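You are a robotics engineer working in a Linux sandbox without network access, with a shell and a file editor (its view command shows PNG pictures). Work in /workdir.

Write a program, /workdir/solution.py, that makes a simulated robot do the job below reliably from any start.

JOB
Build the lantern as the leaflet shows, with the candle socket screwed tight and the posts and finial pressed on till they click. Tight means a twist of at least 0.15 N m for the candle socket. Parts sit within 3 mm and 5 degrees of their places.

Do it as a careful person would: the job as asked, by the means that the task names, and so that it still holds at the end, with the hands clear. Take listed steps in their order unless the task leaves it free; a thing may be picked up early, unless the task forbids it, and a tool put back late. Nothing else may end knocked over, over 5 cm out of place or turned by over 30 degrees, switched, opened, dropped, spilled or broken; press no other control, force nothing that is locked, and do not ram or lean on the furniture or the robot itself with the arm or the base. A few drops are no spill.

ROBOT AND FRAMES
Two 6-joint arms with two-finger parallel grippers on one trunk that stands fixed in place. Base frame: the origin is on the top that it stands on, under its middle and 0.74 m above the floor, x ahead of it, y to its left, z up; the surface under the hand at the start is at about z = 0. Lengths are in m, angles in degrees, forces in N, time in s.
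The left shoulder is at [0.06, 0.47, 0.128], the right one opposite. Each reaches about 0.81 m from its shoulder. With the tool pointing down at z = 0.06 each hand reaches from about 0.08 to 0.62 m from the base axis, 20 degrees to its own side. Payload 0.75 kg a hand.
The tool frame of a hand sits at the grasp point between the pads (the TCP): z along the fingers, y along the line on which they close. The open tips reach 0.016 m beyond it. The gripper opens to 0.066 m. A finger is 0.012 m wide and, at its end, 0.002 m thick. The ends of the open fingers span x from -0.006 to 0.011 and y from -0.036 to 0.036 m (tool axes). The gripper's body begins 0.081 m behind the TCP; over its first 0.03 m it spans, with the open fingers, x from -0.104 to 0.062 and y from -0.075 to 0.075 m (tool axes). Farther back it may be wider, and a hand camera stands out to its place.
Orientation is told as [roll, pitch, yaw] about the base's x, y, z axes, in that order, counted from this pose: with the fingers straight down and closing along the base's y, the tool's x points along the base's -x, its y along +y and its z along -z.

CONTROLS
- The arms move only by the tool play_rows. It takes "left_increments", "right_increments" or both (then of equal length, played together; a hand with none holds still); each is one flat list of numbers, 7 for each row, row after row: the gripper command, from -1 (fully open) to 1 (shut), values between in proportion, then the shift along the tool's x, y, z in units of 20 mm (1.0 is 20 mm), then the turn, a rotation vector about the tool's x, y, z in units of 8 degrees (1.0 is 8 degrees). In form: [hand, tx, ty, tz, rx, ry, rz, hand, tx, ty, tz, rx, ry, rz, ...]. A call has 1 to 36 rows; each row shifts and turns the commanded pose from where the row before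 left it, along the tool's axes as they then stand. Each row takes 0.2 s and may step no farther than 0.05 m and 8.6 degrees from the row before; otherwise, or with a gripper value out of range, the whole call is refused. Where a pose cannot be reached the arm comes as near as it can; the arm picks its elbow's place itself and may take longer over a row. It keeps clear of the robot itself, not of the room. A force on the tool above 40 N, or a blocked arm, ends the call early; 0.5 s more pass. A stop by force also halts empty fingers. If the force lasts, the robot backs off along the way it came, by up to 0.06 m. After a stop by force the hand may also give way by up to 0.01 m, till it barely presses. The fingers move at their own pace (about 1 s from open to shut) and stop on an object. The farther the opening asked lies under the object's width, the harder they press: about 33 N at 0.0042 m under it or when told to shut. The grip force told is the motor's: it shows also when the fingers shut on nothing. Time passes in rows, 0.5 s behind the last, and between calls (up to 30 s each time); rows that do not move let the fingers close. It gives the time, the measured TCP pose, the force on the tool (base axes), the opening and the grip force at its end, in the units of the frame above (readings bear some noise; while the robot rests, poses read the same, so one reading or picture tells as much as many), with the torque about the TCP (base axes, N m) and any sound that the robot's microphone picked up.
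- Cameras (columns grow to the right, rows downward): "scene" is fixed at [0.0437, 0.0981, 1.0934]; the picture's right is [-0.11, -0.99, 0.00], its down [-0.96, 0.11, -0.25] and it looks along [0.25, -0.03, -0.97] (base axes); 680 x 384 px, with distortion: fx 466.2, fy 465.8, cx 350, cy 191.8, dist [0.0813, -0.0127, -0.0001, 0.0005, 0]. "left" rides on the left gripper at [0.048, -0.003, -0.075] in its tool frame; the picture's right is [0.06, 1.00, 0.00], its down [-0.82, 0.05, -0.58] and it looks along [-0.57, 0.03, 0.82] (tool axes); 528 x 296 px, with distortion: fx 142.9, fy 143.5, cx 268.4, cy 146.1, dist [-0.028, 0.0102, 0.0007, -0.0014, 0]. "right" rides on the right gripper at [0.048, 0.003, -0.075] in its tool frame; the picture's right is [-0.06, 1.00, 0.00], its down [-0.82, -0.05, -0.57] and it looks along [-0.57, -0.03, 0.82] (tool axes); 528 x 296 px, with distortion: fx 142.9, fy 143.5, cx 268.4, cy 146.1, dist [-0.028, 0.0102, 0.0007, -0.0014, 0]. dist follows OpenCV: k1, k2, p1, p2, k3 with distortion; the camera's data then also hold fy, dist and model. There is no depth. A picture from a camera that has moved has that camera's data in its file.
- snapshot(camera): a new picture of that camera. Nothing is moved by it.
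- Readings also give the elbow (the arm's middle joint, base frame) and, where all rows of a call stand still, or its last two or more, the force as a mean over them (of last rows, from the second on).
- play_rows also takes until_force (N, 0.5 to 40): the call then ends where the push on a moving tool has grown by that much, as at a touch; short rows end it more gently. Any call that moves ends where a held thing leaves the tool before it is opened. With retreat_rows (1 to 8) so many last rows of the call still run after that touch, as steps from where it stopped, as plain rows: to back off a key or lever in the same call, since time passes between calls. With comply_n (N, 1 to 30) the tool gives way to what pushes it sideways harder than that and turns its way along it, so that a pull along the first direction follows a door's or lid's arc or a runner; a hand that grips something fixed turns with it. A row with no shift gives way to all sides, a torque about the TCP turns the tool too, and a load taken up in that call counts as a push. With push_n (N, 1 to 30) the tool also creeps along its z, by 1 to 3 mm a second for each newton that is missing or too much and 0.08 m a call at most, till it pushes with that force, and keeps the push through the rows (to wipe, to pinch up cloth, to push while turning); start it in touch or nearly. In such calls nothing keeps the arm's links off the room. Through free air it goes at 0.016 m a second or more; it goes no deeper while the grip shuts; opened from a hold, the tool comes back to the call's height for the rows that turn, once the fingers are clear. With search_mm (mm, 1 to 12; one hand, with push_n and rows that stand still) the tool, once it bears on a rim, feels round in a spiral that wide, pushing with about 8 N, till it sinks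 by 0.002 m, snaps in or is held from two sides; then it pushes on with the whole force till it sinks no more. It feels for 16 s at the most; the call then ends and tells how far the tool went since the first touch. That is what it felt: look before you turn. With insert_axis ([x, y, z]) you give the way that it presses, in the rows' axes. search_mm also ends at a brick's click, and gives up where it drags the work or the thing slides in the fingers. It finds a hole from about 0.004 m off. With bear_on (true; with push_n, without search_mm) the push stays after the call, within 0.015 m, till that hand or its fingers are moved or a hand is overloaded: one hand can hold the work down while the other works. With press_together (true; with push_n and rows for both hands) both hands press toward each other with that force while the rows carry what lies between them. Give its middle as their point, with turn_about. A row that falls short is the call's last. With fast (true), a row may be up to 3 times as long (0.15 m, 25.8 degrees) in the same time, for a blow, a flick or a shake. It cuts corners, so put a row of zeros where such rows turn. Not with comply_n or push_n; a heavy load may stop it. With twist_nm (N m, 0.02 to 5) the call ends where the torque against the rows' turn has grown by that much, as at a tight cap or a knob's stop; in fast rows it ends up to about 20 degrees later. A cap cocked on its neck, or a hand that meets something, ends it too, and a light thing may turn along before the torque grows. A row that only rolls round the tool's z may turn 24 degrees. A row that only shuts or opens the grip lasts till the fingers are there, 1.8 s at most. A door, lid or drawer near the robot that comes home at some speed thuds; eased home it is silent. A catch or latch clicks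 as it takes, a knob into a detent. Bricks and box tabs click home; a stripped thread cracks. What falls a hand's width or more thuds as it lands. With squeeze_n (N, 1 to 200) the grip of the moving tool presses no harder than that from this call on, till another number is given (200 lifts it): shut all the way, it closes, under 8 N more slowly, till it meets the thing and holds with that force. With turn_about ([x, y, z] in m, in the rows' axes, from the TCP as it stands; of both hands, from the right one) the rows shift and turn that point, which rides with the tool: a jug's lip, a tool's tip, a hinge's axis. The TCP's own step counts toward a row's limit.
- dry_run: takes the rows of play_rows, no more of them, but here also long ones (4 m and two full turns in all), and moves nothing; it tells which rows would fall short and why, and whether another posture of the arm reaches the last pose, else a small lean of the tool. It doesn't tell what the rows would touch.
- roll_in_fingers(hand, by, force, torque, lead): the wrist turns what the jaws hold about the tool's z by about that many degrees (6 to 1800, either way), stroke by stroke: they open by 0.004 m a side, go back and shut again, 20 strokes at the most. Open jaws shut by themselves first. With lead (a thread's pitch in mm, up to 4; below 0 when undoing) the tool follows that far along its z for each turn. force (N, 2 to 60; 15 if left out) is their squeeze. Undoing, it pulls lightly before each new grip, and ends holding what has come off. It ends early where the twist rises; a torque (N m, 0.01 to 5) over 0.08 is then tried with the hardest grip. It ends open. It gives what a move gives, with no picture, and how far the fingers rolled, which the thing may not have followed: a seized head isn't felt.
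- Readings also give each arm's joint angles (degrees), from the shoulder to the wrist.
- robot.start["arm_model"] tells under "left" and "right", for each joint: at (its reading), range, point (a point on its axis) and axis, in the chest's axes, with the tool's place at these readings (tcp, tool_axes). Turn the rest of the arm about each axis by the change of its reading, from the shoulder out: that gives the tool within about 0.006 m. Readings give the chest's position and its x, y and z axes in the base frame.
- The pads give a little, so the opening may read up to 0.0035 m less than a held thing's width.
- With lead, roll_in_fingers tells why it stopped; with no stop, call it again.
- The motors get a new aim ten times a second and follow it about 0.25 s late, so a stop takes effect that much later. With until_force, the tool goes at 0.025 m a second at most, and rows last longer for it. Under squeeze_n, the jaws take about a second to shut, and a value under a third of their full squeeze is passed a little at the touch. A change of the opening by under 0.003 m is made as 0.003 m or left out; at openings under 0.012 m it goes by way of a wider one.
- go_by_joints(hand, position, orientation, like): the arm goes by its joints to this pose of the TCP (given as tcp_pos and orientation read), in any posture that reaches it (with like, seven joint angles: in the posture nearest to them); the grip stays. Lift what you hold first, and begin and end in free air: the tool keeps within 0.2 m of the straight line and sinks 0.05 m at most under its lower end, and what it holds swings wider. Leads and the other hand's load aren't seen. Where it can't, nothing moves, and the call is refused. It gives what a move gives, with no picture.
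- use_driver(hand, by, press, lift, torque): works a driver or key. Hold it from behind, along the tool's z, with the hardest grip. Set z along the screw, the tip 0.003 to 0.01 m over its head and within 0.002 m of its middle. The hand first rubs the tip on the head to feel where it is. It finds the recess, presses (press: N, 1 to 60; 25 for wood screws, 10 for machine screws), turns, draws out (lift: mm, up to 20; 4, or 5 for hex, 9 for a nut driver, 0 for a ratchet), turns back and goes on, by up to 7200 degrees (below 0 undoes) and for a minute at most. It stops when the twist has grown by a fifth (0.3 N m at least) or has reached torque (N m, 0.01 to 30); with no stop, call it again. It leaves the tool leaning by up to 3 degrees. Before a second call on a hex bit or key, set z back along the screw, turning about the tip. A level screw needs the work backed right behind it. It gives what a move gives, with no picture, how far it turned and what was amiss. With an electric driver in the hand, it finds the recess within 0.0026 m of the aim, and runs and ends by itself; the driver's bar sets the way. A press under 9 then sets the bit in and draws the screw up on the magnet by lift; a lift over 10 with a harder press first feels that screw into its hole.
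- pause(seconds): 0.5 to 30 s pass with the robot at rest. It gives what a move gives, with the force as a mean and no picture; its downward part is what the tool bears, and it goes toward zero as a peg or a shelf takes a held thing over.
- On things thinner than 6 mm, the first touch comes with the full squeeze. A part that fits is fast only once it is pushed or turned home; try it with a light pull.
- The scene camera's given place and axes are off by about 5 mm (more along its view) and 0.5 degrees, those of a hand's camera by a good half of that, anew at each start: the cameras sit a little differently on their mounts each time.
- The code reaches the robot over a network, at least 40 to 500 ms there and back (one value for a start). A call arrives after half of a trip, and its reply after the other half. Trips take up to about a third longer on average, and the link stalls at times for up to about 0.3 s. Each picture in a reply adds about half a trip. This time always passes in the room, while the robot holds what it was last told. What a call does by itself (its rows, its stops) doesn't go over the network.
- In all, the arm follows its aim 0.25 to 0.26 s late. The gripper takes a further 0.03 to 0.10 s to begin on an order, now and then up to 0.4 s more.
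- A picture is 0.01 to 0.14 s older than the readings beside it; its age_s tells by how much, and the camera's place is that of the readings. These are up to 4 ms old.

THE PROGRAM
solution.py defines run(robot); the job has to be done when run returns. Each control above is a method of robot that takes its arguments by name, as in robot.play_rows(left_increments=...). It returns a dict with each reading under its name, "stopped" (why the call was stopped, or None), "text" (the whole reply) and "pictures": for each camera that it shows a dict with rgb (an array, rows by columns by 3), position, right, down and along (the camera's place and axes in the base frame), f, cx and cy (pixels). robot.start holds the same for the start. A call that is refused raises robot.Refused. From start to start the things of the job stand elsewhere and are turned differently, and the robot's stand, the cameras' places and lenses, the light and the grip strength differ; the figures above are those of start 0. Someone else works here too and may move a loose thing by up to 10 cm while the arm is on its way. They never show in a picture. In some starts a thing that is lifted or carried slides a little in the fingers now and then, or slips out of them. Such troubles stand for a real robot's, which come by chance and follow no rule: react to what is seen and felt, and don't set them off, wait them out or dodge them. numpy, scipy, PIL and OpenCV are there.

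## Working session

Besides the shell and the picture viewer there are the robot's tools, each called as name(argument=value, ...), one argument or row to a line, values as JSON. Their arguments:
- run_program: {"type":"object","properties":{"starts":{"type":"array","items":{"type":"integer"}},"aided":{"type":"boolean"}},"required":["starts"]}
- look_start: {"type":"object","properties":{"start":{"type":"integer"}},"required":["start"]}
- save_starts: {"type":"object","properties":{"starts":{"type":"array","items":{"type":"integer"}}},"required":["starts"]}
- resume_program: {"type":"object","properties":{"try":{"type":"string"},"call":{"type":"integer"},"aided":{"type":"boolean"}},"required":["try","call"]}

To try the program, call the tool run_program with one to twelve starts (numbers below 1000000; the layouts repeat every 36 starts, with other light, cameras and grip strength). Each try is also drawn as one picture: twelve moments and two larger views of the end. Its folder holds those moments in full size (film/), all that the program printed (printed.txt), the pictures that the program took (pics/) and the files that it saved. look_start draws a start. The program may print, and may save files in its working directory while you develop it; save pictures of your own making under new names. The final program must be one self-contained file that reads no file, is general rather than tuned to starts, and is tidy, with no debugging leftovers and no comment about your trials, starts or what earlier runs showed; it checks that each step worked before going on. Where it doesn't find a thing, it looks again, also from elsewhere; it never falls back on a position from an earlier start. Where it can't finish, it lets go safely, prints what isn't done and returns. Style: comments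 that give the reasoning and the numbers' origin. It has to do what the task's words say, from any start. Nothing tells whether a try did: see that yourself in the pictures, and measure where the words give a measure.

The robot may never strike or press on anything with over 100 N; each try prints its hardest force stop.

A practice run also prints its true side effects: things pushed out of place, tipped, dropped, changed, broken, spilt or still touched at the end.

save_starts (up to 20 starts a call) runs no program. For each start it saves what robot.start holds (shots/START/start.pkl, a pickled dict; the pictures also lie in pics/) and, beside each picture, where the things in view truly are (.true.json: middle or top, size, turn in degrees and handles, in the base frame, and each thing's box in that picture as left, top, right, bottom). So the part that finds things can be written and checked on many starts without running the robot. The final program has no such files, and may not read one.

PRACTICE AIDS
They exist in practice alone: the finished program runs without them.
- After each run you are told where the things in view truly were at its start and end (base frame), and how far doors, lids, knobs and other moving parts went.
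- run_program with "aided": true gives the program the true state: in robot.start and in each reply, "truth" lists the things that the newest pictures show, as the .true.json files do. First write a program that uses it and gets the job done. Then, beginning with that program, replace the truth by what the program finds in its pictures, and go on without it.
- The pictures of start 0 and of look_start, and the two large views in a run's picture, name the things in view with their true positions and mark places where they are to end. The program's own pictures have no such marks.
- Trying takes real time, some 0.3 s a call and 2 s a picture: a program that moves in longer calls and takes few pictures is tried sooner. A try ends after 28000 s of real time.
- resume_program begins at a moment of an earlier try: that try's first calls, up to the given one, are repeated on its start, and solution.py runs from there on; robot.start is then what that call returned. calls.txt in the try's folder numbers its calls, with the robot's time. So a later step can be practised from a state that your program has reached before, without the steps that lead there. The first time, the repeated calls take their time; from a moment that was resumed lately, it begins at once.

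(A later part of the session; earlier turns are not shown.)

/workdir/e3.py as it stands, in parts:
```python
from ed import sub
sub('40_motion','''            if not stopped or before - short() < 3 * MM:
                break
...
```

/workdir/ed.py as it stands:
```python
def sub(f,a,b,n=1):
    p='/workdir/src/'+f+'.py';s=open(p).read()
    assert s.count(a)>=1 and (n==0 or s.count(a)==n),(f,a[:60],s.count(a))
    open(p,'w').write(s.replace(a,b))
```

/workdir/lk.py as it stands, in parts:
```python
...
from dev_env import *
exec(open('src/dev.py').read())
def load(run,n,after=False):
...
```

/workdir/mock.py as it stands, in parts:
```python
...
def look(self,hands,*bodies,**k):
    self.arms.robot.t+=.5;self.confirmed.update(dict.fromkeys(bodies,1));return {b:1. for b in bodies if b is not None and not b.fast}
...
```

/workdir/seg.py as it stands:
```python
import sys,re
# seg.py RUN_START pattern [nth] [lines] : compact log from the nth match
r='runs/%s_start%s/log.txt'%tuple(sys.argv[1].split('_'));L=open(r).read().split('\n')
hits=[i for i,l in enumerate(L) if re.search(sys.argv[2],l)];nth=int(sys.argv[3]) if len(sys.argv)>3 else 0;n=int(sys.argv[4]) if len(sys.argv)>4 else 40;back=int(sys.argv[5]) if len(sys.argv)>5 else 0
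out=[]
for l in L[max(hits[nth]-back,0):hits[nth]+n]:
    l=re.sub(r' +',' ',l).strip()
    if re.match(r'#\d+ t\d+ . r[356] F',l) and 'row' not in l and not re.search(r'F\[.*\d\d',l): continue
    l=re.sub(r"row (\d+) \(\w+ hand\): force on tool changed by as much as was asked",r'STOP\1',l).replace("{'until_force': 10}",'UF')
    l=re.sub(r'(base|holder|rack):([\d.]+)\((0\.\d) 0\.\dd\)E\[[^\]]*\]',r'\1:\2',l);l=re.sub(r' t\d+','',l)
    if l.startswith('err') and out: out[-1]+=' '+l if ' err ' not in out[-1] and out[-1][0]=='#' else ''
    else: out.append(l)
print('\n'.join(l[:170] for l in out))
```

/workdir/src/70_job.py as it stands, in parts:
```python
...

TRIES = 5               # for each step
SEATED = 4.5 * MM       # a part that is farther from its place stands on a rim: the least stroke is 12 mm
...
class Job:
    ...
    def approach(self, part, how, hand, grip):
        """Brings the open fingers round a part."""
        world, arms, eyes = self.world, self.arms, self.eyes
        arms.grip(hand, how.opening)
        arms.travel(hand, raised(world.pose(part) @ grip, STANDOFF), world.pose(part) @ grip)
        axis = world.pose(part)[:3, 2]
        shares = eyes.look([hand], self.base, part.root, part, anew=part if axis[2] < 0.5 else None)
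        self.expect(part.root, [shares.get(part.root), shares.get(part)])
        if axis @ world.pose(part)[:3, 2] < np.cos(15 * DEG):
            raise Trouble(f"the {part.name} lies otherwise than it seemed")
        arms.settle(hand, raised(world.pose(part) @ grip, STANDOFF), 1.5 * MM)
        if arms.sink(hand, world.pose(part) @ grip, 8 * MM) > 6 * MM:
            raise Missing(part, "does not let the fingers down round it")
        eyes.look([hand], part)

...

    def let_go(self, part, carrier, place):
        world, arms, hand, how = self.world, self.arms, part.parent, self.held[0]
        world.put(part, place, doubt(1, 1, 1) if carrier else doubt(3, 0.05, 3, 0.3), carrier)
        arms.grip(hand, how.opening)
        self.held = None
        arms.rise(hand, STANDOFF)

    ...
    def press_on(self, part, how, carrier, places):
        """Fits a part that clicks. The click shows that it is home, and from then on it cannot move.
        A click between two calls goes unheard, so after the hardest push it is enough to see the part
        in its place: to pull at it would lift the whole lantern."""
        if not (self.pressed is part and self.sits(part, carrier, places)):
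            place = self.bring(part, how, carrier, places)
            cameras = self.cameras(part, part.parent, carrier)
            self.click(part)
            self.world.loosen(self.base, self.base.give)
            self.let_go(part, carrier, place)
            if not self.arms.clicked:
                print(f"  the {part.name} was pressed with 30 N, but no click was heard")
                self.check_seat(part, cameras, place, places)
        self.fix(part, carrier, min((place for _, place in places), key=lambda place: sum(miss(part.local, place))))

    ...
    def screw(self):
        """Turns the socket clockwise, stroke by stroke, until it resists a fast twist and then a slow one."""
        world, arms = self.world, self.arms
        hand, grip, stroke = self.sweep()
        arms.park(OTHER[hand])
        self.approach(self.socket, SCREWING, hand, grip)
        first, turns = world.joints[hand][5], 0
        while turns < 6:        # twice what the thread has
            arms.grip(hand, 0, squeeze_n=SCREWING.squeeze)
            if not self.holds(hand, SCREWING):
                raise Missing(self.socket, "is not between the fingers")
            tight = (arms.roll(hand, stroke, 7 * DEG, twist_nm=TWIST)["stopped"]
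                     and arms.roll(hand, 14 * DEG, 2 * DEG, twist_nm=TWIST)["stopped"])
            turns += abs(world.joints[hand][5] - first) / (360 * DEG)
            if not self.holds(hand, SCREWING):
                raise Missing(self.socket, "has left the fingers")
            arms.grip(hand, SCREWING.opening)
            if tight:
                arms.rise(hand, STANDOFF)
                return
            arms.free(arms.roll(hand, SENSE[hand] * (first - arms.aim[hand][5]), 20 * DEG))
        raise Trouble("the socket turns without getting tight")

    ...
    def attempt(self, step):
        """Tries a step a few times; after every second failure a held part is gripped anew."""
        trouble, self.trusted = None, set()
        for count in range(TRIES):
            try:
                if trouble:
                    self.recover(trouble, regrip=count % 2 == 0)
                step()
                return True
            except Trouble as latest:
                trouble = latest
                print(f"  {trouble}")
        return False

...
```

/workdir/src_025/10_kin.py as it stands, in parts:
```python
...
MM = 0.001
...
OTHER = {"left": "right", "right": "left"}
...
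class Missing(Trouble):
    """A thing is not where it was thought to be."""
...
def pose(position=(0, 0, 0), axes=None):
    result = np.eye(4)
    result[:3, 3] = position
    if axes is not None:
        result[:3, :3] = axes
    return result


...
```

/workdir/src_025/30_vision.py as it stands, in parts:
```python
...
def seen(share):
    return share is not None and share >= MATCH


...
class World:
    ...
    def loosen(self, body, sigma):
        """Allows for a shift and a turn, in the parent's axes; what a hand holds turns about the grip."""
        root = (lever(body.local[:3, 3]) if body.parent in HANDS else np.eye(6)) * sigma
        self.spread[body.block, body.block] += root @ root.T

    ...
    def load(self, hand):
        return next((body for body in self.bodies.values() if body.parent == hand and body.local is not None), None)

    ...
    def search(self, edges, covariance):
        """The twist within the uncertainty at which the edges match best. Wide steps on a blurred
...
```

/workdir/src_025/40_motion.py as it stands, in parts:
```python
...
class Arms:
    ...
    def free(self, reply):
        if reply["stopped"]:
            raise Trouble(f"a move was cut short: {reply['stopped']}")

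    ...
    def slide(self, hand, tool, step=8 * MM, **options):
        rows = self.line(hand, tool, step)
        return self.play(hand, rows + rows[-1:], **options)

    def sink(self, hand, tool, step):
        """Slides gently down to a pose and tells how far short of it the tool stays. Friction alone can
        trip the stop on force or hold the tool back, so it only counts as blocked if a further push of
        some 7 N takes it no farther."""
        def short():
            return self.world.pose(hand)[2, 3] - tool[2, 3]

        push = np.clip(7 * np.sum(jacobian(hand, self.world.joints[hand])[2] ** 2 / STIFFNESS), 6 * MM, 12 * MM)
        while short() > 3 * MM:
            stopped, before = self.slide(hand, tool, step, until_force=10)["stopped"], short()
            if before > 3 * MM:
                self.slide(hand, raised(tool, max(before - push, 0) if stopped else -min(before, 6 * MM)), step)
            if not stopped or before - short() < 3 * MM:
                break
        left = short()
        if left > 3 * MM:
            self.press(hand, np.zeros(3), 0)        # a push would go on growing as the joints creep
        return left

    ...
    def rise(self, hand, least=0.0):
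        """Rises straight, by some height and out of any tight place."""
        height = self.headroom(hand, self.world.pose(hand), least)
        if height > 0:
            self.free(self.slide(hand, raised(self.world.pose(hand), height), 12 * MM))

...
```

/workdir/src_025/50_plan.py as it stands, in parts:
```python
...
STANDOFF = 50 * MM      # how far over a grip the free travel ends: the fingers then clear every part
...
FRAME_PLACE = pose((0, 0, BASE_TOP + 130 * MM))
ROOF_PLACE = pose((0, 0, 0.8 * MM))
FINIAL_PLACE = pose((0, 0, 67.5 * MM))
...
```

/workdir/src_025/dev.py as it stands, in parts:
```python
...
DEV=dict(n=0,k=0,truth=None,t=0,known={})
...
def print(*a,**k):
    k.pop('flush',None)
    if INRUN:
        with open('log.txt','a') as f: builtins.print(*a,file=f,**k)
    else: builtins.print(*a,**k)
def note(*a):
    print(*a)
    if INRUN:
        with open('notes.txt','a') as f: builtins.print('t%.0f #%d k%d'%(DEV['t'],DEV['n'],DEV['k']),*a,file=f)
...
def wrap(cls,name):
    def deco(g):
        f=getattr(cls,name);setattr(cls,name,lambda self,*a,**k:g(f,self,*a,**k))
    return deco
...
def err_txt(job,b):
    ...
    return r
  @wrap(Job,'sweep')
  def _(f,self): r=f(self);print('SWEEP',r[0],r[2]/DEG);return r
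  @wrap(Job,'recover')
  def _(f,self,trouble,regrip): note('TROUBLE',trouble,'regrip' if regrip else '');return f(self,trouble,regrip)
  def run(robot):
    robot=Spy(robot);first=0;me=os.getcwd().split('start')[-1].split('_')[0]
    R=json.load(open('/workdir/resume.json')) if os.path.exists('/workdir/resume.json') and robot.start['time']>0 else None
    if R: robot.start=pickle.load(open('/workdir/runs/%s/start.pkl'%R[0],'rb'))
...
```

```bash
cd /workdir; cat src/10_kin.py; cat build.py
```

```text
"""Builds the leaflet's lantern with two arms.

The parts are found by laying their outlines over the pictures. One Kalman filter holds the places
of all parts together with the errors of the arms' readings, so every picture also calibrates the
arm that took it. Each part is then taken with a grip that reaches both the part and its place
clear of everything else, lined up by eye, set down by feel, and checked.

Poses are 4 x 4 matrices. Lengths are in m and angles in radians unless a name says otherwise.
"""
import collections
import contextlib
import copy
import functools
import itertools

import cv2
import numpy as np
from scipy.spatial import ConvexHull
from scipy.spatial.transform import Rotation

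MM = 0.001
DEG = np.pi / 180
UP = np.array([0.0, 0.0, 1.0])
HANDS = ("left", "right")
OTHER = {"left": "right", "right": "left"}


class Trouble(Exception):
    """A step did not work; the text says what was seen or felt."""


class NoWay(Trouble):
    """An arm cannot get to a pose; nothing has moved."""


class Missing(Trouble):
    """A thing is not where it was thought to be."""

    def __init__(self, body, text="is not where it was"):
        super().__init__(f"the {body.name} {text}")
        self.body = body


# ---------------------------------------------------------------------------------- poses

def pose(position=(0, 0, 0), axes=None):
    result = np.eye(4)
    result[:3, 3] = position
    if axes is not None:
        result[:3, :3] = axes
    return result


def turn(axis, angle):
    """Rotation about axis 0, 1 or 2; an array of angles gives a stack of matrices."""
    angle = np.asarray(angle, float)
    i, j = (axis + 1) % 3, (axis + 2) % 3
    result = np.zeros(angle.shape + (3, 3))
    result[..., axis, axis] = 1
    result[..., i, i] = result[..., j, j] = np.cos(angle)
    result[..., j, i] = np.sin(angle)
    result[..., i, j] = -np.sin(angle)
    return result


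def spin(vector):
    return Rotation.from_rotvec(vector).as_matrix()


def spin_of(axes):
    return Rotation.from_matrix(axes).as_rotvec()


def inverse(frame):
    return pose(-frame[:3, 3] @ frame[:3, :3], frame[:3, :3].T)


def carry(frame, points):
    return np.asarray(points) @ frame[:3, :3].T + frame[:3, 3]


def nudged(frame, twist):
    """The frame shifted by twist[:3] and turned about its own origin by twist[3:]."""
    return pose(frame[:3, 3] + twist[:3], spin(twist[3:]) @ frame[:3, :3])


def raised(frames, height):
    result = np.array(frames)
    result[..., 2, 3] += height
    return result


def miss(frame, other):
    """Distance and angle between two poses."""
    return np.linalg.norm(frame[:3, 3] - other[:3, 3]), np.linalg.norm(spin_of(frame[:3, :3].T @ other[:3, :3]))


def lever(offset):
    """Turns the twist of a frame into that of a point fixed to it at this offset."""
    result = np.eye(6)
    result[:3, 3:] = np.cross(offset, np.eye(3))
    return result


def both(axes):
    return np.kron(np.eye(2), axes)


def unit(vector):
    return vector / (np.linalg.norm(vector, axis=-1, keepdims=True) + 1e-12)


def heading(vector):
    return np.arctan2(vector[1], vector[0])


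def doubt(shift, tilt=0.0, yaw=0.0, rise=None):
    """A pose's uncertainty from mm across and up, and degrees of tilt and yaw."""
    return np.array([shift * MM] * 2 + [(shift if rise is None else rise) * MM] + [tilt * DEG] * 2 + [yaw * DEG])


def grid(area, step):
    """Points on the table at the middles of cells, about a step wide, that fill an area."""
    counts = np.ceil((area[1] - area[0]) / step - 1e-6).astype(int)
    cells = (np.array(list(np.ndindex(*counts))) + 0.5) / counts
    return np.pad(area[0] + cells * (area[1] - area[0]), ((0, 0), (0, 1)))


# ---------------------------------------------------------------------------------- the arms

# The tool's axes at orientation [0, 0, 0]: fingers down, hand camera on the robot's side.
FINGERS_DOWN = np.diag([-1.0, 1.0, -1.0])
# Link lengths and joint ranges as robot.start["arm_model"] gives them; its third joint is fixed
# and left out. The two arms count their first, fourth and last joint in opposite senses.
SHOULDER = {"left": np.array([0.06, 0.47, 0.128]), "right": np.array([0.06, -0.47, 0.128])}
SENSE = {"left": -1.0, "right": 1.0}
UPPER_ARM = np.array([0.0596, 0.0, 0.300])
FOREARM, WRIST_TO_TCP = 0.300, 0.1997
# The ranges are narrowed by a few degrees, the size of the readings' error. A straight elbow
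# (11 degrees) and a straight wrist (0) are kept away from, as rows cannot steer through them.
JOINT_LOW = np.array([-150, -95, 26, -165, 14, -170]) * DEG
JOINT_HIGH = np.array([150, 66, 168, 165, 121, 170]) * DEG


def links(hand, joints):
    """Poses of the upper arm, the forearm and the tool, for one row of joints or many."""
    q = np.moveaxis(np.asarray(joints), -1, 0)
    sense = SENSE[hand]
    upper = turn(2, sense * q[0]) @ turn(1, q[1])
    fore = upper @ turn(1, q[2])
    tool = fore @ turn(2, sense * q[3]) @ turn(1, q[4]) @ turn(2, sense * q[5])
    elbow = SHOULDER[hand] + upper @ UPPER_ARM
    tcp = elbow + FOREARM * fore[..., 2] + WRIST_TO_TCP * tool[..., 2]
    frames = np.zeros((3,) + q.shape[1:] + (4, 4))
    frames[..., 3, 3] = 1
    for frame, axes, at in zip(frames, (upper, fore, tool), (SHOULDER[hand], elbow, tcp)):
        frame[..., :3, :3], frame[..., :3, 3] = axes, at
    return frames


def forward(hand, joints):
    return links(hand, joints)[2]


def jacobian(hand, joints):
    frames = forward(hand, joints + np.vstack([np.zeros(6), 1e-6 * np.eye(6)]))
    return np.hstack([frames[1:, :3, 3] - frames[0, :3, 3],
                      spin_of(frames[1:, :3, :3] @ frames[0, :3, :3].T)]).T / 1e-6


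def solve(hand, tool):
    """Joints for one tool pose or many, elbow up and wrist bent down; ranges are not checked."""
    x, y, z = np.moveaxis(tool[..., :3, 3] - WRIST_TO_TCP * tool[..., :3, 2] - SHOULDER[hand], -1, 0)
    upper, kink = np.linalg.norm(UPPER_ARM), np.arctan2(UPPER_ARM[0], UPPER_ARM[2])
    bend = np.arccos(np.clip((x * x + y * y + z * z - upper**2 - FOREARM**2) / (2 * upper * FOREARM), -1, 1))
    lean = np.arctan2(np.hypot(x, y), z) - np.arctan2(FOREARM * np.sin(bend), upper + FOREARM * np.cos(bend))
    rest = turn(1, -lean - bend) @ turn(2, -np.arctan2(y, x)) @ tool[..., :3, :3]
    sense = SENSE[hand]
    return np.stack([sense * np.arctan2(y, x), lean - kink, bend + kink,
                     sense * np.arctan2(rest[..., 1, 2], rest[..., 0, 2]), np.arccos(np.clip(rest[..., 2, 2], -1, 1)),
                     sense * np.arctan2(rest[..., 2, 1], -rest[..., 2, 0])], axis=-1)


def joint_room(joints):
    """How far the joint nearest to the end of its range is from it; below 0 is out of reach. So is a
    wrist within 6 cm of the first joint's axis, where rows cannot steer that joint."""
    lean, bend = joints[..., 1], joints[..., 2]
    out = UPPER_ARM[0] * np.cos(lean) + UPPER_ARM[2] * np.sin(lean) + FOREARM * np.sin(lean + bend)
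    return np.minimum(np.minimum(joints - JOINT_LOW, JOINT_HIGH - joints).min(axis=-1), (out - 0.06) / FOREARM)


def tool_axes(towards, lean):
    """Fingers leaning from straight down towards a heading. They close square to that heading,
    and the hand camera is on the side that they lean away from (for a lean below 0, on top)."""
    return turn(2, towards) @ turn(1, -lean) @ FINGERS_DOWN


import glob,sys
parts=sorted(glob.glob('/workdir/src/[0-9]*.py'))+['/workdir/src/%s.py'%a for a in sys.argv[1:]]
s='\n\n'.join(open(p).read().strip('\n')+'\n' for p in parts)
compile(s,'solution.py','exec');open('/workdir/solution.py','w').write(s);print(len(s.splitlines()),'lines')
```

```bash
cd /workdir; sed -n '1,/^def post_shape/p' src/20_shapes.py; sed -n '/^def frame_shape/,/^def roof_shape/p;/^def holder_shape/,/^def leaflet_shape/p;/^def hand_shape/,/^def limb_shapes/p' src/20_shapes.py; sed -n 1,150p src/30_vision.py
```

```text
# ---------------------------------------------------------------------------------- shapes

class Shape:
    """Convex pieces, each of one material. Sizes are given in mm."""

    def __init__(self, creases=False):
        self.creases = creases      # whether edges within one material show well enough to use
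        self.planes, self.materials, self.corners, self.radius = [], [], np.zeros((0, 3)), 0.0
        self.lines, self.rings, self.cones = [], [], []
        self.bulk = []              # (middle, half sizes) of what the arms have to keep clear of
        self.spots = None           # points on and round a plain face, and which of them are on it

    def piece(self, material, corners):
        corners = np.asarray(corners, float) * MM
        planes = ConvexHull(corners).equations
        self.planes.append(planes[np.unique(planes.round(5), axis=0, return_index=True)[1]])
        self.materials.append(MATERIALS.index(material))
        self.corners = np.vstack([self.corners, corners])
        self.radius = np.linalg.norm(self.corners, axis=1).max()
        return self

    def box(self, material, half, low, high, at=(0, 0), top=None, lid=None):
        """A block, or with the half sizes of its top a stump of a pyramid; lid is its top's own material."""
        signs = np.array([(1, 1), (-1, 1), (-1, -1), (1, -1)])
        foot = np.c_[signs * half + at, [low] * 4]
        head = np.c_[signs * (half if top is None else top) + at, [high] * 4]
        self.lines += list(zip(head * MM, np.roll(head, 1, 0) * MM))
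        if high - low > 0.5:        # anything thinner is a mark on a face: a hole or a groove
            self.lines += list(zip(foot * MM, np.roll(foot, 1, 0) * MM)) + list(zip(foot * MM, head * MM))
        if lid:
            self.piece(lid, np.vstack([head - 0.1 * UP, head + 0.05 * UP]))
        return self.piece(material, np.vstack([foot, head]))

    def lathe(self, material, profile, at=(0, 0)):
        """A turned piece from (radius, height) pairs, bottom up."""
        around = np.arange(16) * np.pi / 8
        for (r0, z0), (r1, z1) in zip(profile, profile[1:]):
            if z1 > z0:
                self.piece(material, [(at[0] + r * np.cos(a), at[1] + r * np.sin(a), z)
                                      for r, z in ((r0, z0), (r1, z1)) for a in around])
            if z1 - z0 > 0.5:
                self.cones.append(np.array([*at, r0, z0, r1, z1]) * MM)
        flat = profile[-1][1] - profile[0][1] <= 0.5
        for r, z in profile[-1 if flat else 0:]:
            ring = np.array([*at, r, z]) * MM
            self.rings = [other for other in self.rings if np.abs(other - ring).max() > 0.2 * MM] + [ring]
        return self

    def bowl(self, material, section):
        """A hollow turned wall from its section: inner foot, inner rim, outer rim, outer foot."""
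        for start in np.arange(16) * np.pi / 8:
            self.piece(material, [(1.01 * r * np.cos(a), 1.01 * r * np.sin(a), z)
                                  for r, z in section for a in (start, start + np.pi / 8)])
        self.rings += [np.array([0, 0, r, z]) * MM for r, z in section[2:]]
        self.cones.append(np.array([0, 0, *section[3], *section[2]]) * MM)
        return self

    def fills(self, half, low, high, at=(0, 0)):
        """Room that the shape takes up: a block, or for a single half size a cylinder."""
        self.bulk.append((np.array([*at, (low + high) / 2]) * MM, np.append(half, (high - low) / 2) * MM))
        return self

    def plain(self, low, high):
        """Spreads points 12 mm apart between two corners, over a face and a little past its edges."""
        spots = np.array(list(itertools.product(*(np.arange(a, b + 1, 12) for a, b in zip(low, high))))) * MM
        self.spots = spots, np.any([(spots @ planes[:, :3].T + planes[:, 3]).max(axis=1) < 0 for planes in self.planes], axis=0)
        return self

    def padded(self, margin):
        self.bulk = [(middle, half + margin) for middle, half in self.bulk]
        return self

    def outline(self, eye, step):
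        """Points about a step apart on all edges as seen from the eye, with their directions and
        the number of the line, or quarter of a ring, that each lies on."""
        lines = list(self.lines)
        for x, y, r0, z0, r1, z1 in self.cones:
            off = eye[:2] - (x, y)
            cosine = (r0 + (r1 - r0) * (eye[2] - z0) / (z1 - z0)) / (np.hypot(*off) + 1e-9)
            if abs(cosine) < 1:
                for a in heading(off) + np.arccos(cosine) * np.array([1, -1]):
                    lines.append([np.array([x + r * np.cos(a), y + r * np.sin(a), z])
                                  for r, z in ((r0, z0), (r1, z1))])
        points, directions, numbers = [], [], []
        for a, b in lines:
            count = int(np.clip(np.linalg.norm(b - a) / step, 1, 40))
            points.append(a + (np.arange(count)[:, None] + 0.75) / (count + 0.5) * (b - a))
            directions.append(np.tile(unit(b - a), (count, 1)))
            numbers.append(np.full(count, 4 * len(numbers)))
        for x, y, r, z in self.rings:
            count = int(np.clip(2 * np.pi * r / step, 6, 90))
            a = np.arange(count) * 2 * np.pi / count
            points.append(np.c_[x + r * np.cos(a), y + r * np.sin(a), np.full(count, z)])
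            directions.append(np.c_[-np.sin(a), np.cos(a), np.zeros(count)])
            numbers.append(4 * len(numbers) + np.arange(count) * 4 // count)
        return np.vstack(points), np.vstack(directions), np.concatenate(numbers)

    def cast(self, eye, rays, shrink=0.0):
        """Distance along each ray to the first piece (infinite for none), and its material."""
        depth, material = np.full(len(rays), np.inf), np.zeros(len(rays), int)
        for planes, kind in zip(self.planes, self.materials):
            height = planes[:, :3] @ eye + planes[:, 3] + shrink
            slope = rays @ planes[:, :3].T
            crossing = -height / np.where(np.abs(slope) < 1e-9, 1e-9, slope)
            enter = np.where(slope < -1e-9, crossing, 0).max(axis=1)
            leave = np.where(slope < -1e-9, np.inf, crossing).min(axis=1)
            hit = (enter < leave) & (enter < depth)
            depth[hit], material[hit] = enter[hit], kind
        return depth, material


# How each material looks: mean and spread of log green, log red/green and log green/blue, with
# the table's own colour taken off. "robot" is never trusted as a backdrop.
PALETTE = {
    "table": ((0.00, 0.00, 0.00), (0.22, 0.03, 0.07)),
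    "mahogany": ((-1.10, 0.47, 0.16), (0.30, 0.12, 0.14)),
    "hole": ((-2.30, 0.40, -0.05), (0.40, 0.22, 0.16)),
    "pine": ((-0.38, 0.22, 0.35), (0.32, 0.07, 0.11)),
    "groove": ((-1.30, 0.32, 0.44), (0.45, 0.11, 0.19)),
    "oak": ((-0.80, 0.31, 0.30), (0.55, 0.08, 0.13)),
    "brass": ((-0.70, 0.31, 0.76), (0.40, 0.09, 0.26)),
    "brass wall": ((-0.95, 0.36, 0.62), (0.55, 0.12, 0.33)),      # mirrors what is round it
    "tin": ((-0.20, 0.02, 0.00), (0.38, 0.06, 0.14)),
    "tin wall": ((-0.55, 0.04, 0.04), (0.35, 0.04, 0.09)),
    "wax": ((-0.02, 0.00, -0.01), (0.25, 0.04, 0.09)),
    "lit wax": ((0.20, -0.01, -0.06), (0.15, 0.04, 0.07)),
    "red": ((-1.50, 1.30, 0.08), (0.42, 0.30, 0.13)),
    "green": ((-0.60, -0.60, 0.62), (0.36, 0.22, 0.20)),
    "blue": ((-1.08, -0.30, -0.78), (0.28, 0.18, 0.18)),
    "yellow": ((-0.21, 0.17, 1.12), (0.24, 0.07, 0.26)),
    "red glass": ((-1.60, 1.03, 0.07), (0.75, 0.55, 0.16)),
    "green glass": ((-0.80, -0.10, 0.36), (0.50, 0.26, 0.28)),
    "blue glass": ((-1.25, 0.00, -0.48), (0.58, 0.20, 0.35)),
    "yellow glass": ((-0.55, 0.34, 1.09), (0.20, 0.09, 0.48)),
    "shelf": ((-0.70, 0.38, 0.65), (0.45, 0.08, 0.20)),
    "paper": ((0.05, -0.01, -0.14), (0.20, 0.03, 0.05)),
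    "finger": ((-1.60, 0.00, -0.10), (0.35, 0.10, 0.15)),
    "print": ((-0.87, 0.15, 0.24), (0.45, 0.25, 0.16)),
    "robot": ((0.00, 0.00, 0.00), (9.00, 9.00, 9.00)),
}
MATERIALS = list(PALETTE)
MEANS, SPREADS = np.array(list(PALETTE.values())).transpose(1, 0, 2)
# In shade the table gets darker and warmer, much like brass or wood; this is a usual measure of it.
SHADE = 0.5 * np.array([-1, 0.16, 0.28])
MOTLEY = ("print", "red glass", "green glass", "blue glass", "yellow glass")

# The parts, measured in the hand cameras' pictures. Each stands upright on its origin, as it does
# in the lantern, except that a post's origin is at its shoulder, over the tenon.
BASE_TOP, POST_OFFSET = 36 * MM, 55 * MM
CORNERS = ((1, 1), (-1, 1), (-1, -1), (1, -1))


def base_shape(step=18, top=36, stud=2.9, tip=49.4, half=78, hole=7.6, at=55):
    shape = Shape().box("mahogany", half, step, top).box("print", 84, 0, step - 3).box("mahogany", 84, step - 3, step)
    for x, y in CORNERS:
        shape.box("hole", hole, top, top + 0.05, at=(at * x, at * y))
    return shape.lathe("brass", [(stud, top), (stud, tip), (1.5, 52)]).fills((84, 84), 0, 36).fills(3, 36, 52)


def dish_shape(foot=24.1, rim=27.7, high=11, wall=1.3, floor=1.8, inner=22.9, hole=3.6):
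    shape = Shape(creases=True).lathe("tin", [(inner, floor - 0.4), (inner, floor)])
    shape.bowl("tin wall", [(inner, floor), (rim - wall, high), (rim, high), (foot, 0)])
    return shape.lathe("table", [(hole, floor), (hole, floor + 0.05)]).fills(27.5, 0, 12)


def socket_shape(stem=8.9, neck=14.2, shoulder=18.9, cup=14.4, high=38.5, bore=10.7):
    shape = Shape().lathe("brass wall", [(stem, 0), (stem, neck), (cup, shoulder), (cup, high - 0.1)])
    shape.lathe("brass", [(cup, high - 0.1), (cup, high)]).lathe("groove", [(bore, high), (bore, high + 0.05)])
    return shape.fills(14.3, 18, 39).fills(9, 0, 18)


def candle_shape(radius=9.8, high=57):
    shape = Shape().lathe("wax", [(radius, 0), (radius, high - 0.1)])
    return shape.lathe("lit wax", [(radius, high - 0.1), (radius, high)]).fills(10, 0, 61)


def post_shape(half=11.5, high=130.1, peg=4.2, tip=141.7, groove=2.6):
def frame_shape(outer=71.8, inner=40.2, high=12.8, hole=5.4):
    shape = Shape()
    middle, bar = (outer + inner) / 2, (outer - inner) / 2
    for side in (1, -1):
        for half, at in (((outer, bar), (0, side * middle)), ((bar, inner), (side * middle, 0))):
            shape.box("mahogany", half, 0, high, at).fills(half, 0, high, at)
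    for x, y in CORNERS:
        shape.lathe("hole", [(hole, high), (hole, high + 0.05)], at=(55 * x, 55 * y))
    return shape


def roof_shape(eaves=66, low=12, ridge=16, high=48, chimney=15.9, cap=67.5, pin=3.7, lip=38):
def holder_shape(long=108, wide=24.3, step=6, high=24):
    return Shape().box("oak", (108, 30), 0, step).box("oak", (long, wide), step, high).fills((108, 30), 0, 24)


def rack_shape():
    """The tops of the slots' cheeks catch the light, and look as pale as pine."""
    shape = Shape().box("oak", (40, 90), 0, 8)
    for slot, side in itertools.product(PANE_SLOTS, (1, -1)):
        shape.box("oak", (40, 4.3), 8, 34, at=(0, slot / MM + side * 7.4), lid="pine")
    return shape.fills((40, 90), 0, 34)


def shelves_shape(gap=260, wide=421, deep=215, high=115, slab=14):
    """The two shelves at the back of the table; the origin lies midway between their fronts."""
    shape = Shape().fills((20, 900), 0, 900, at=(deep + 30, 0))     # the wall behind them
    for side in (1, -1):
        at = (deep / 2, side * (gap + wide / 2))
        shape.box("shelf", (deep / 2, wide / 2), high - slab, high, at).fills((deep / 2, wide / 2), 0, high, at)
        for y in np.linspace(gap + 7, gap + wide - 7, 4):
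            shape.box("shelf", (deep / 2 - 2, 6), 0, high - slab, at=(deep / 2, side * y))
        shape.fills((45, 140), high, high + 85, at=(105, side * (gap + 280)))   # their tins
    return shape.plain((6, -702, high - 1), (deep, 702, high - 1))


def leaflet_shape(half=210, high=305):
def hand_shape(width):
    """What the hand hides, with a millimetre or two to spare."""
    shape = Shape()
    for s in (1, -1):
        for sections in (((17.5, -5.5, 7, -0.7, 4), (-40, -25, 20, -0.7, 27), (-58, -33, 22, -0.7, 28)),
                         ((-38, -30, 22, 2, 27), (-47, -33, 29.5, 2, 27.5), (-57, -33, 29.5, 2, 27.5),
                          (-80, -33, 20, 2, 28))):
            shape.piece("robot", [(x, s * (width / MM / 2 + y), z) for z, x0, x1, y0, y1 in sections
                                  for x in (x0, x1) for y in (y0, y1)])
    for half, low, high, x in (((28, 80), -98, -74, -6), ((44, 44), -225, -95, 0), ((40, 30), -138, -88, -80)):
        shape.box("robot", half, low, high, at=(x, 0)).fills(half, low, high, at=(x, 0))
    reach = width / MM / 2
    shape.fills((14, reach + 14), -15, 17).fills((30, reach + 27), -75, -15)
    return shape.fills((22, 14), -110, -66, at=(42, 0)).padded(ARM_GAP)


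def limb_shapes():
# ---------------------------------------------------------------------------------- pictures

class Picture:
    def __init__(self, camera, data):
        self.camera = camera
        left, _, right = np.linalg.svd(np.array([data["right"], data["down"], data["along"]]).T)
        self.given = pose(data["position"], left @ right)
        self.focal = np.array([data["f"], data.get("fy", data["f"])])
        self.centre = np.array([data["cx"], data["cy"]])
        self.dist = np.array(data.get("dist", [0] * 5), float)
        self.rgb = np.asarray(data["rgb"], np.float32)
        self.light = (self.rgb / 255) ** 2.2    # a blurred edge is symmetric in light, not in levels
        self.size = np.array(self.rgb.shape[1::-1])
        self.tint = self.tints(0.6)

    def tints(self, blur):
        """The three colour measures of the palette. Their steps across an edge do not depend on the
        light's strength or cast; the 12 keeps the grain of dark pixels from counting as colour."""
        r, g, b = np.moveaxis(np.log(cv2.GaussianBlur(self.rgb, (0, 0), blur) + 12), 2, 0)
        return np.dstack([g, r - g, g - b])

    def pixels(self, points):
        """Where points given in the camera's frame show."""
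        x, y = np.moveaxis(points[..., :2] / np.maximum(points[..., 2:], 1e-3), -1, 0)
        r2 = np.minimum(x * x + y * y, 6)
        k1, k2, p1, p2, k3 = self.dist
        gain = 1 + r2 * (k1 + r2 * (k2 + r2 * k3))
        return np.stack([x * gain + 2 * p1 * x * y + p2 * (r2 + 2 * x * x),
                         y * gain + p1 * (r2 + 2 * y * y) + 2 * p2 * x * y], -1) * self.focal + self.centre

    def rays(self, pixels):
        """Unit directions of pixels, in the camera's frame."""
        matrix = np.array([[self.focal[0], 0, self.centre[0]], [0, self.focal[1], self.centre[1]], [0, 0, 1]])
        flat = cv2.undistortPointsIter(np.asarray(pixels, float).reshape(-1, 1, 2), matrix, self.dist,
                                       None, None, (cv2.TERM_CRITERIA_COUNT, 12, 0)).reshape(-1, 2)
        return unit(np.c_[flat, np.ones(len(flat))])

    def inside(self, pixels, margin=4):
        return ((pixels > margin) & (pixels < self.size - 1 - margin)).all(axis=-1)


def sample(image, pixels, mode=cv2.INTER_LINEAR):
    """Values of an image at a two-dimensional array of pixels."""
    return cv2.remap(image, pixels.astype(np.float32), None, mode, borderMode=cv2.BORDER_REPLICATE)


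def step_tests():
    """For each pair of materials, the weights that turn the colour step between them into 1 and no
    step into 0 (Fisher's discriminant), and whether the two differ enough to tell its sign."""
    step = MEANS[:, None] - MEANS[None]
    covariance = np.eye(3) * (SPREADS[:, None] ** 2 + SPREADS[None] ** 2)[..., None]
    covariance[0] += np.outer(SHADE, SHADE)
    covariance[1:, 0] += np.outer(SHADE, SHADE)
    weights = np.linalg.solve(covariance, step[..., None])[..., 0]
    distinct = (weights * step).sum(axis=2)
    signed = distinct > 1.6**2
    # Shade only darkens, so the candle's top is the brighter even against things of nearly its colour.
    top, alike = MATERIALS.index("lit wax"), [MATERIALS.index("table"), MATERIALS.index("wax")]
    signed[top, alike] = signed[alike, top] = True
    return weights / np.maximum(distinct, 1e-6)[..., None], signed


STEP_WEIGHTS, STEP_SIGNED = step_tests()


def first_hits(scene, eye, rays, shrink=0.0):
    """Distance to and material of what each ray meets first among (shape, pose) pairs."""
    depth, material = np.full(len(rays), np.inf), np.zeros(len(rays), int)
    for shape, frame in scene:
        offset = frame[:3, 3] - eye
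        near = np.flatnonzero(np.linalg.norm(np.cross(rays, offset), axis=1) < shape.radius)
        if len(near):
            d, m = shape.cast(-offset @ frame[:3, :3], rays[near] @ frame[:3, :3], shrink)
            closer = d < depth[near]
            depth[near[closer]], material[near[closer]] = d[closer], m[closer]
    return depth, material


def hidden(scene, eye, points, margin=0.01):
    """The share of some points that lie more than a margin behind something."""
    depth = first_hits(scene, eye, unit(points - eye))[0]
    return np.sum(depth < np.linalg.norm(points - eye, axis=1) - margin) / max(len(points), 1)


class Edges:
    """The edges that a picture should show of some shapes that move as one, with the colour step
    expected at each. The parts are (shape, pose on the frame) pairs; they may hide each other."""
    SIDE = 1.25     # px to either side of an edge at which its colours are read: just past the blur

    def __init__(self, picture, camera, parts, frame, scene, margin=4):
        self.picture = picture
        eye, outlines = camera[:3, 3], []
        scene = scene + [(shape, frame @ local) for shape, local in parts]
        for index, (shape, local) in enumerate(parts):
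            seen_from = carry(inverse(frame @ local), eye)
            step = 2.5 * max(np.linalg.norm(seen_from) - shape.radius / 2, 0.07) / picture.focal[0]
            points, along, lines = shape.outline(seen_from, step)
            outlines.append((carry(local, points), along @ local[:3, :3].T, lines * len(parts) + index))
        self.local, self.along, self.line = map(np.concatenate, zip(*outlines))
        self.project(camera, frame)
        self.keep(picture.inside(self.pixel, margin) & (self.seen[:, 2] > 0.015) & (self.stretch > 0.25))
        if len(self):
            rays = carry(frame, self.local) - eye
            self.keep(first_hits(scene, eye, unit(rays), 0.3 * MM)[0] > np.linalg.norm(rays, axis=1))
        self.signed, self.weights = np.zeros(len(self), bool), np.zeros((len(self), 3))
        self.crease, self.between = self.signed, np.zeros((len(self), 2), int)
        if len(self):
            sides = np.vstack([self.pixel + self.SIDE * self.normal, self.pixel - self.SIDE * self.normal])
            a, b = first_hits(scene, eye, picture.rays(sides) @ camera[:3, :3].T)[1].reshape(2, -1)
            self.signed, self.weights, self.crease = STEP_SIGNED[a, b], STEP_WEIGHTS[a, b], a == b
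            self.between = np.c_[a, b]
            usable = np.zeros(len(self), bool)
            for index, (shape, _) in enumerate(parts):
                vague = [MATERIALS.index("robot")] + [kind for kind in shape.materials if MATERIALS[kind] in MOTLEY]
                usable |= ((self.line % len(parts) == index) & np.isin(self.between, shape.materials).any(axis=1)
                           & ~np.isin(self.between, vague).any(axis=1) & (shape.creases | ~self.crease))
            self.keep(usable)

    def __len__(self):
        return len(self.local)

    def keep(self, which):
        for name, value in list(vars(self).items()):
            if isinstance(value, np.ndarray):
                setattr(self, name, value[which])

    def worth(self):
        """What each point counts. Those on one line err alike, so a line counts as six at most."""
        return np.minimum(6 / np.bincount(self.line)[self.line], 1)

    def project(self, camera, frame):
        """Pixels and normals of the edges, and how the pixels move with a twist of the shape."""
        relative = inverse(camera) @ frame
        self.seen = carry(relative, self.local)
        self.pixel = self.picture.pixels(self.seen)
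        slope = np.stack([self.picture.pixels(self.seen + 1e-5 * axis) - self.pixel
                          for axis in camera[:3, :3]], axis=2) / 1e-5
        arm = self.local @ frame[:3, :3].T
        self.motion = np.concatenate([slope, np.cross(arm[:, None], slope)], axis=2)
        tangent = np.einsum("nij,nj->ni", slope, self.along @ frame[:3, :3].T)
        self.stretch = np.linalg.norm(tangent, axis=1) * self.seen[:, 2] / self.picture.focal[0]
        self.normal = unit(tangent)[:, ::-1] * (-1, 1)

    def response(self, tint, pixels, side):
        """How much of the expected step shows (1 is all) for rows of trial pixels, one per edge."""
        step = sample(tint, pixels + side * self.normal) - sample(tint, pixels - side * self.normal)
        # Where the sign is unknown, a step of a fifth in brightness or a tenth in hue counts in full.
        plain = np.linalg.norm(step * (5, 10, 8), axis=2)
        return np.where(self.signed, (step * self.weights).sum(axis=2), plain)
```

```bash
cd /workdir; python3 - <<'E'
import re,pickle,glob
for run,n0 in(('022_start1',61),('023_start13',58),('024_start53',58),('019_start2',None)):
    if n0 is None:
        print([l[:200] for l in open('runs/%s/notes.txt'%run) if re.search('slip|left the|thud',l)]);continue
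    T=open('runs/%s/texts.txt'%run).read().split('\n#')
    for t in T:
        n=int(t.lstrip('#').split()[0])
        if n0-3<=n<=n0:
            L=t.split('\n');print(run,n,*[l[:60] for l in L if re.match('time|left_(tcp|width)|heard',l)],sep=' | ')
    out=[]
    for f in sorted(glob.glob('runs/%s/looks/0[0-3]?.pkl'%run)):
        d={t['name']:t for t in pickle.load(open(f,'rb'))[3] or []};s=d.get('candle socket')
        if s and (not out or out[-1][1:]!=(s['centre'],s['tilt'])): out.append((f[-7:-4],s['centre'],s['tilt']))
    print('   ',out[:4])
E
grep -h "SLID" runs/025_*/notes.txt | wc -l; python3 seg.py 025_28 'SLID socket' 0 3 12 | cut -c1-150;  python3 seg.py 025_60 'SLID roof' 0 3 16 | cut -c1-150
```

```text
022_start1 | 58 | time: 162.4 | left_tcp_pos: [0.1353, 0.316, 0.0212] | left_width: 0.0281
022_start1 | 59 | time: 163.8 | left_tcp_pos: [0.1356, 0.3149, 0.0524] | left_width: 0.0281
022_start1 | 61 | time: 168.3 | left_tcp_pos: [0.2445, 0.2011, 0.0946] | left_width: 0.0
    [('001', [0.134, 0.332, 0.015], 90), ('029', [0.135, 0.331, 0.045], 90), ('030', [0.267, 0.236, 0.014], 73), ('035', [0.178, 0.277, 0.043], 72)]
023_start13 | 55 | time: 164.0 | left_tcp_pos: [0.3754, 0.2827, 0.0257] | left_width: 0.0541
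023_start13 | 57 | time: 166.6 | left_tcp_pos: [0.3749, 0.283, 0.0247] | left_width: 0.0374
023_start13 | 58 | time: 169.4 | left_tcp_pos: [0.3755, 0.2826, 0.0871] | left_width: 0.0027
    [('001', [0.373, 0.286, 0.015], 90), ('024', [0.367, 0.274, 0.014], 74), ('030', [0.367, 0.274, 0.083], 74), ('031', [0.308, 0.02, 0.089], 2)]
024_start53 | 55 | time: 162.4 | left_tcp_pos: [0.1344, 0.0384, 0.0263] | left_width: 0.0438
024_start53 | 57 | time: 164.8 | left_tcp_pos: [0.1327, 0.04, 0.0249] | left_width: 0.0282
024_start53 | 58 | time: 166.8 | left_tcp_pos: [0.1328, 0.0394, 0.0572] | left_width: 0.0
    [('001', [0.125, 0.042, 0.015], 90), ('025', [0.133, 0.045, 0.014], 92), ('030', [0.133, 0.046, 0.045], 91), ('031', [0.313, 0.075, 0.097], 2)]
['t224 #71 k24 TROUBLE the dish has slipped out \n']
13
#69 l r8 UF F[1 0 3] w42.2 err [-0.3 0.1 0.4]mm [0.3 0.3 0.2]d
short 0.4
look26 l socket:0.54(0.0 0.0d)E[2.3 1.1 0.3]
#71 l r3 {'squeeze_n': 200} F[1 0 4] w26.2
#72 l r10 F[ 1 0 -6] w26.2 err [0.4 -0.1 -0.6]mm [0.2 0.3 0.3]d
SET socket on base lean 63
#74 l r23 F[0 2 2] w26.2 err [0.8 1.4 -7.8]mm [1.0 0.3 0.3]d
#75 r r22 F[-6 -6 -3] w66.1
look28 rl base:0.91 socket:0.92(5.3 17.5d)E[-0.1 -0.7 0.4]
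SLID socket [5.4 -0.0 0.8]mm [-0.4 17.8 0.2]d
#78 l r10 F[0 3 1] w26.2
#79 l r3 F[0 0 3] w26.2
#410 l r6 F[-1 12 -1] w45.8
#411 l r8 UF F[ 0 -2 3] w45.8 err [-2.1 -3.0 5.0]mm [-0.4 -0.1 -0.2]d
#412 l r3 F[-1 -4 4] w45.8 err [1.2 -2.3 3.6]mm [-0.7 0.0 0.1]d
short -1.5
look141 l roof:0.88(0.2 0.0d)E[2.0 1.2 -0.3]
#414 l r3 {'squeeze_n': 200} F[-1 -1 3] w30.4
#415 l r7 F[ 0 -1 -6] w30.4 err [0.9 -0.4 0.9]mm [-0.3 0.0 0.3]d
look142 l roof:0.93(6.7 0.4d)E[2.3 0.6 -0.1]
SET roof on frame lean 41
#418 l r32 F[0 1 1] w30.4 err [0.4 5.5 0.2]mm [-1.6 -0.1 0.0]d
#419 r r24 F[-4 -8 -2] w66.1
look144 rl base:0.73 frame:0.94(0.0 0.1d)E[0.3 -0.5 -0.6] roof:0.95(0.4 0.4d)E[0.8 -1.2 0.6]
SLID roof [-5.9 -5.7 -2.4]mm [-0.5 0.9 0.0]d
#422 l r5 F[0 0 2] w30.4 err [0.0 -0.2 0.3]mm [-0.1 -0.1 0.1]d
```

```bash
cd /workdir; export OMP_NUM_THREADS=1 OPENBLAS_NUM_THREADS=1; cat > e1.py <<'E'
from ed import sub
sub('50_plan','ROOF_PLACE = pose((0, 0, 0.8 * MM))','ROOF_PLACE = pose((0, 0, 2.7 * MM))        # its lip is 10 mm high, the frame 12.8 mm')
sub('70_job','TRIES = 5               # for each step','TRIES = 7               # for each step')
sub('70_job','''    def let_go(self, part, carrier, place):''','''    def centre_roof(self, hand):
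        """The play of the frame and that of the roof add up to nearly 3 mm, and pressing takes it all up
        to one side. The finial, once it is on, is a handle by which to slide the roof to the middle."""
        world = self.world
        for body in (self.frame, self.roof):
            world.loosen(body, body.give)
        if seen(self.eyes.look([OTHER[hand], hand], self.base, self.frame, self.roof)[self.roof]):
            off = np.clip((world.pose(self.base) - world.pose(self.roof))[:3, 3] * (1, 1, 0), -2.5 * MM, 2.5 * MM)
            goal = pose(off) @ world.pose(hand)
            for _ in range(4):
                if np.hypot(*(goal - world.pose(hand))[:2, 3]) > 1.1 * MM:
                    self.arms.slide(hand, goal)

    def let_go(self, part, carrier, place):''')
sub('70_job','''            self.world.loosen(self.base, self.base.give)
            self.let_go(part, carrier, place)
''','''            self.world.loosen(self.base, self.base.give)
            if carrier is self.roof:
                self.centre_roof(part.parent)
            self.let_go(part, carrier, place)
''')
sub('70_job','''        """Turns the socket clockwise, stroke by stroke, until it resists a fast twist and then a slow one."""''',
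'''        """Turns the socket clockwise, stroke by stroke, until it resists a fast twist and then a slow one.
        The thread has three turns; a stop before that may be the wrist's friction, and has to recur."""''')
sub('70_job','''        first, turns = world.joints[hand][5], 0
        while turns < 6:        # twice what the thread has
''','''        first, turns, stops = world.joints[hand][5], 0, 0
        while turns < 6 and stops < 9:
''')
sub('70_job','''            if tight:
                arms.rise(hand, STANDOFF)
                return
''','''            stops = stops + 1 if tight else 0
            if stops > (0 if turns > 2.7 else 2):
                arms.rise(hand, STANDOFF)
                return
''')
sub('70_job','''while turns < 6 and stops < 9:''','''while turns < 6:''')
sub('70_job','''            except Trouble as latest:
                trouble = latest
''','''            except Exception as latest:     # whatever went wrong, the hands are freed before anything else
                trouble = latest
''')
sub('70_job','''        if arms.sink(hand, world.pose(part) @ grip, 8 * MM) > 6 * MM:
            raise Missing(part, "does not let the fingers down round it")
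''','''        if arms.sink(hand, world.pose(part) @ grip, 8 * MM) > 6 * MM:
            raise Missing(part, "does not let the fingers down round it")
''')
sub('40_motion','''            stopped, before = self.slide(hand, tool, step, until_force=10)["stopped"], short()
''','''            stopped, before = self.slide(hand, tool, step, until_force=10)["stopped"], short()
            if "out of reach" in (stopped or ""):
                self.free(self.reply)
''')
s=open('src/dev.py').read()
s=s.replace("""  @wrap(Job,'sweep')""","""  @wrap(Job,'centre_roof')
  def _(f,self,hand):
    a=self.world.pose(hand);n=DEV['n'];f(self,hand);w=self.world
    note('   CENTRE',(w.pose(self.roof)-w.pose(self.base))[:2,3]/MM,err_txt(self,self.roof),'moved',(w.pose(hand)-a)[:3,3]/MM,DEV['n']-n-2)
  @wrap(Job,'sweep')""")
s=s.replace("""  def _(f,self,trouble,regrip): note('TROUBLE',trouble,'regrip' if regrip else '');return f(self,trouble,regrip)""","""  def _(f,self,trouble,regrip):
    note('TROUBLE',trouble,'regrip' if regrip else '')
    if not isinstance(trouble,Trouble): note('BUG',''.join(traceback.format_exception(trouble)))
    return f(self,trouble,regrip)""")
open('src/dev.py','w').write(s)
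E
python3 e1.py && python3 build.py dev && timeout 500 python3 mock.py 27 2>&1 | cut -c1-400; sed -n '/def screw/,/def fit_socket/p' src/70_job.py
```

```text
2525 lines
27 dis:l-12(1)-12 soc:l27(3)-63 swl225 can:l0(0)0 pos:l20(1)20 pos:l10(0)10 pos:l10(0)10 pos:l0(0)0 gre:l40(1)40 blu:r40(2)40 red:r40(2)40 yel:l50(3)50 fra:r35(2)D10/5035 roo:r40(2)40 fin:l-28(1)54 | 802s 222 calls cpu 16
    def screw(self):
        """Turns the socket clockwise, stroke by stroke, until it resists a fast twist and then a slow one.
        The thread has three turns; a stop before that may be the wrist's friction, and has to recur."""
        world, arms = self.world, self.arms
        hand, grip, stroke = self.sweep()
        arms.park(OTHER[hand])
        self.approach(self.socket, SCREWING, hand, grip)
        first, turns, stops = world.joints[hand][5], 0, 0
        while turns < 6:
            arms.grip(hand, 0, squeeze_n=SCREWING.squeeze)
            if not self.holds(hand, SCREWING):
                raise Missing(self.socket, "is not between the fingers")
            tight = (arms.roll(hand, stroke, 7 * DEG, twist_nm=TWIST)["stopped"]
                     and arms.roll(hand, 14 * DEG, 2 * DEG, twist_nm=TWIST)["stopped"])
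            turns += abs(world.joints[hand][5] - first) / (360 * DEG)
            if not self.holds(hand, SCREWING):
                raise Missing(self.socket, "has left the fingers")
            arms.grip(hand, SCREWING.opening)
            stops = stops + 1 if tight else 0
            if stops > (0 if turns > 2.7 else 2):
                arms.rise(hand, STANDOFF)
                return
            arms.free(arms.roll(hand, SENSE[hand] * (first - arms.aim[hand][5]), 20 * DEG))
        raise Trouble("the socket turns without getting tight")

    def fit_socket(self):
```

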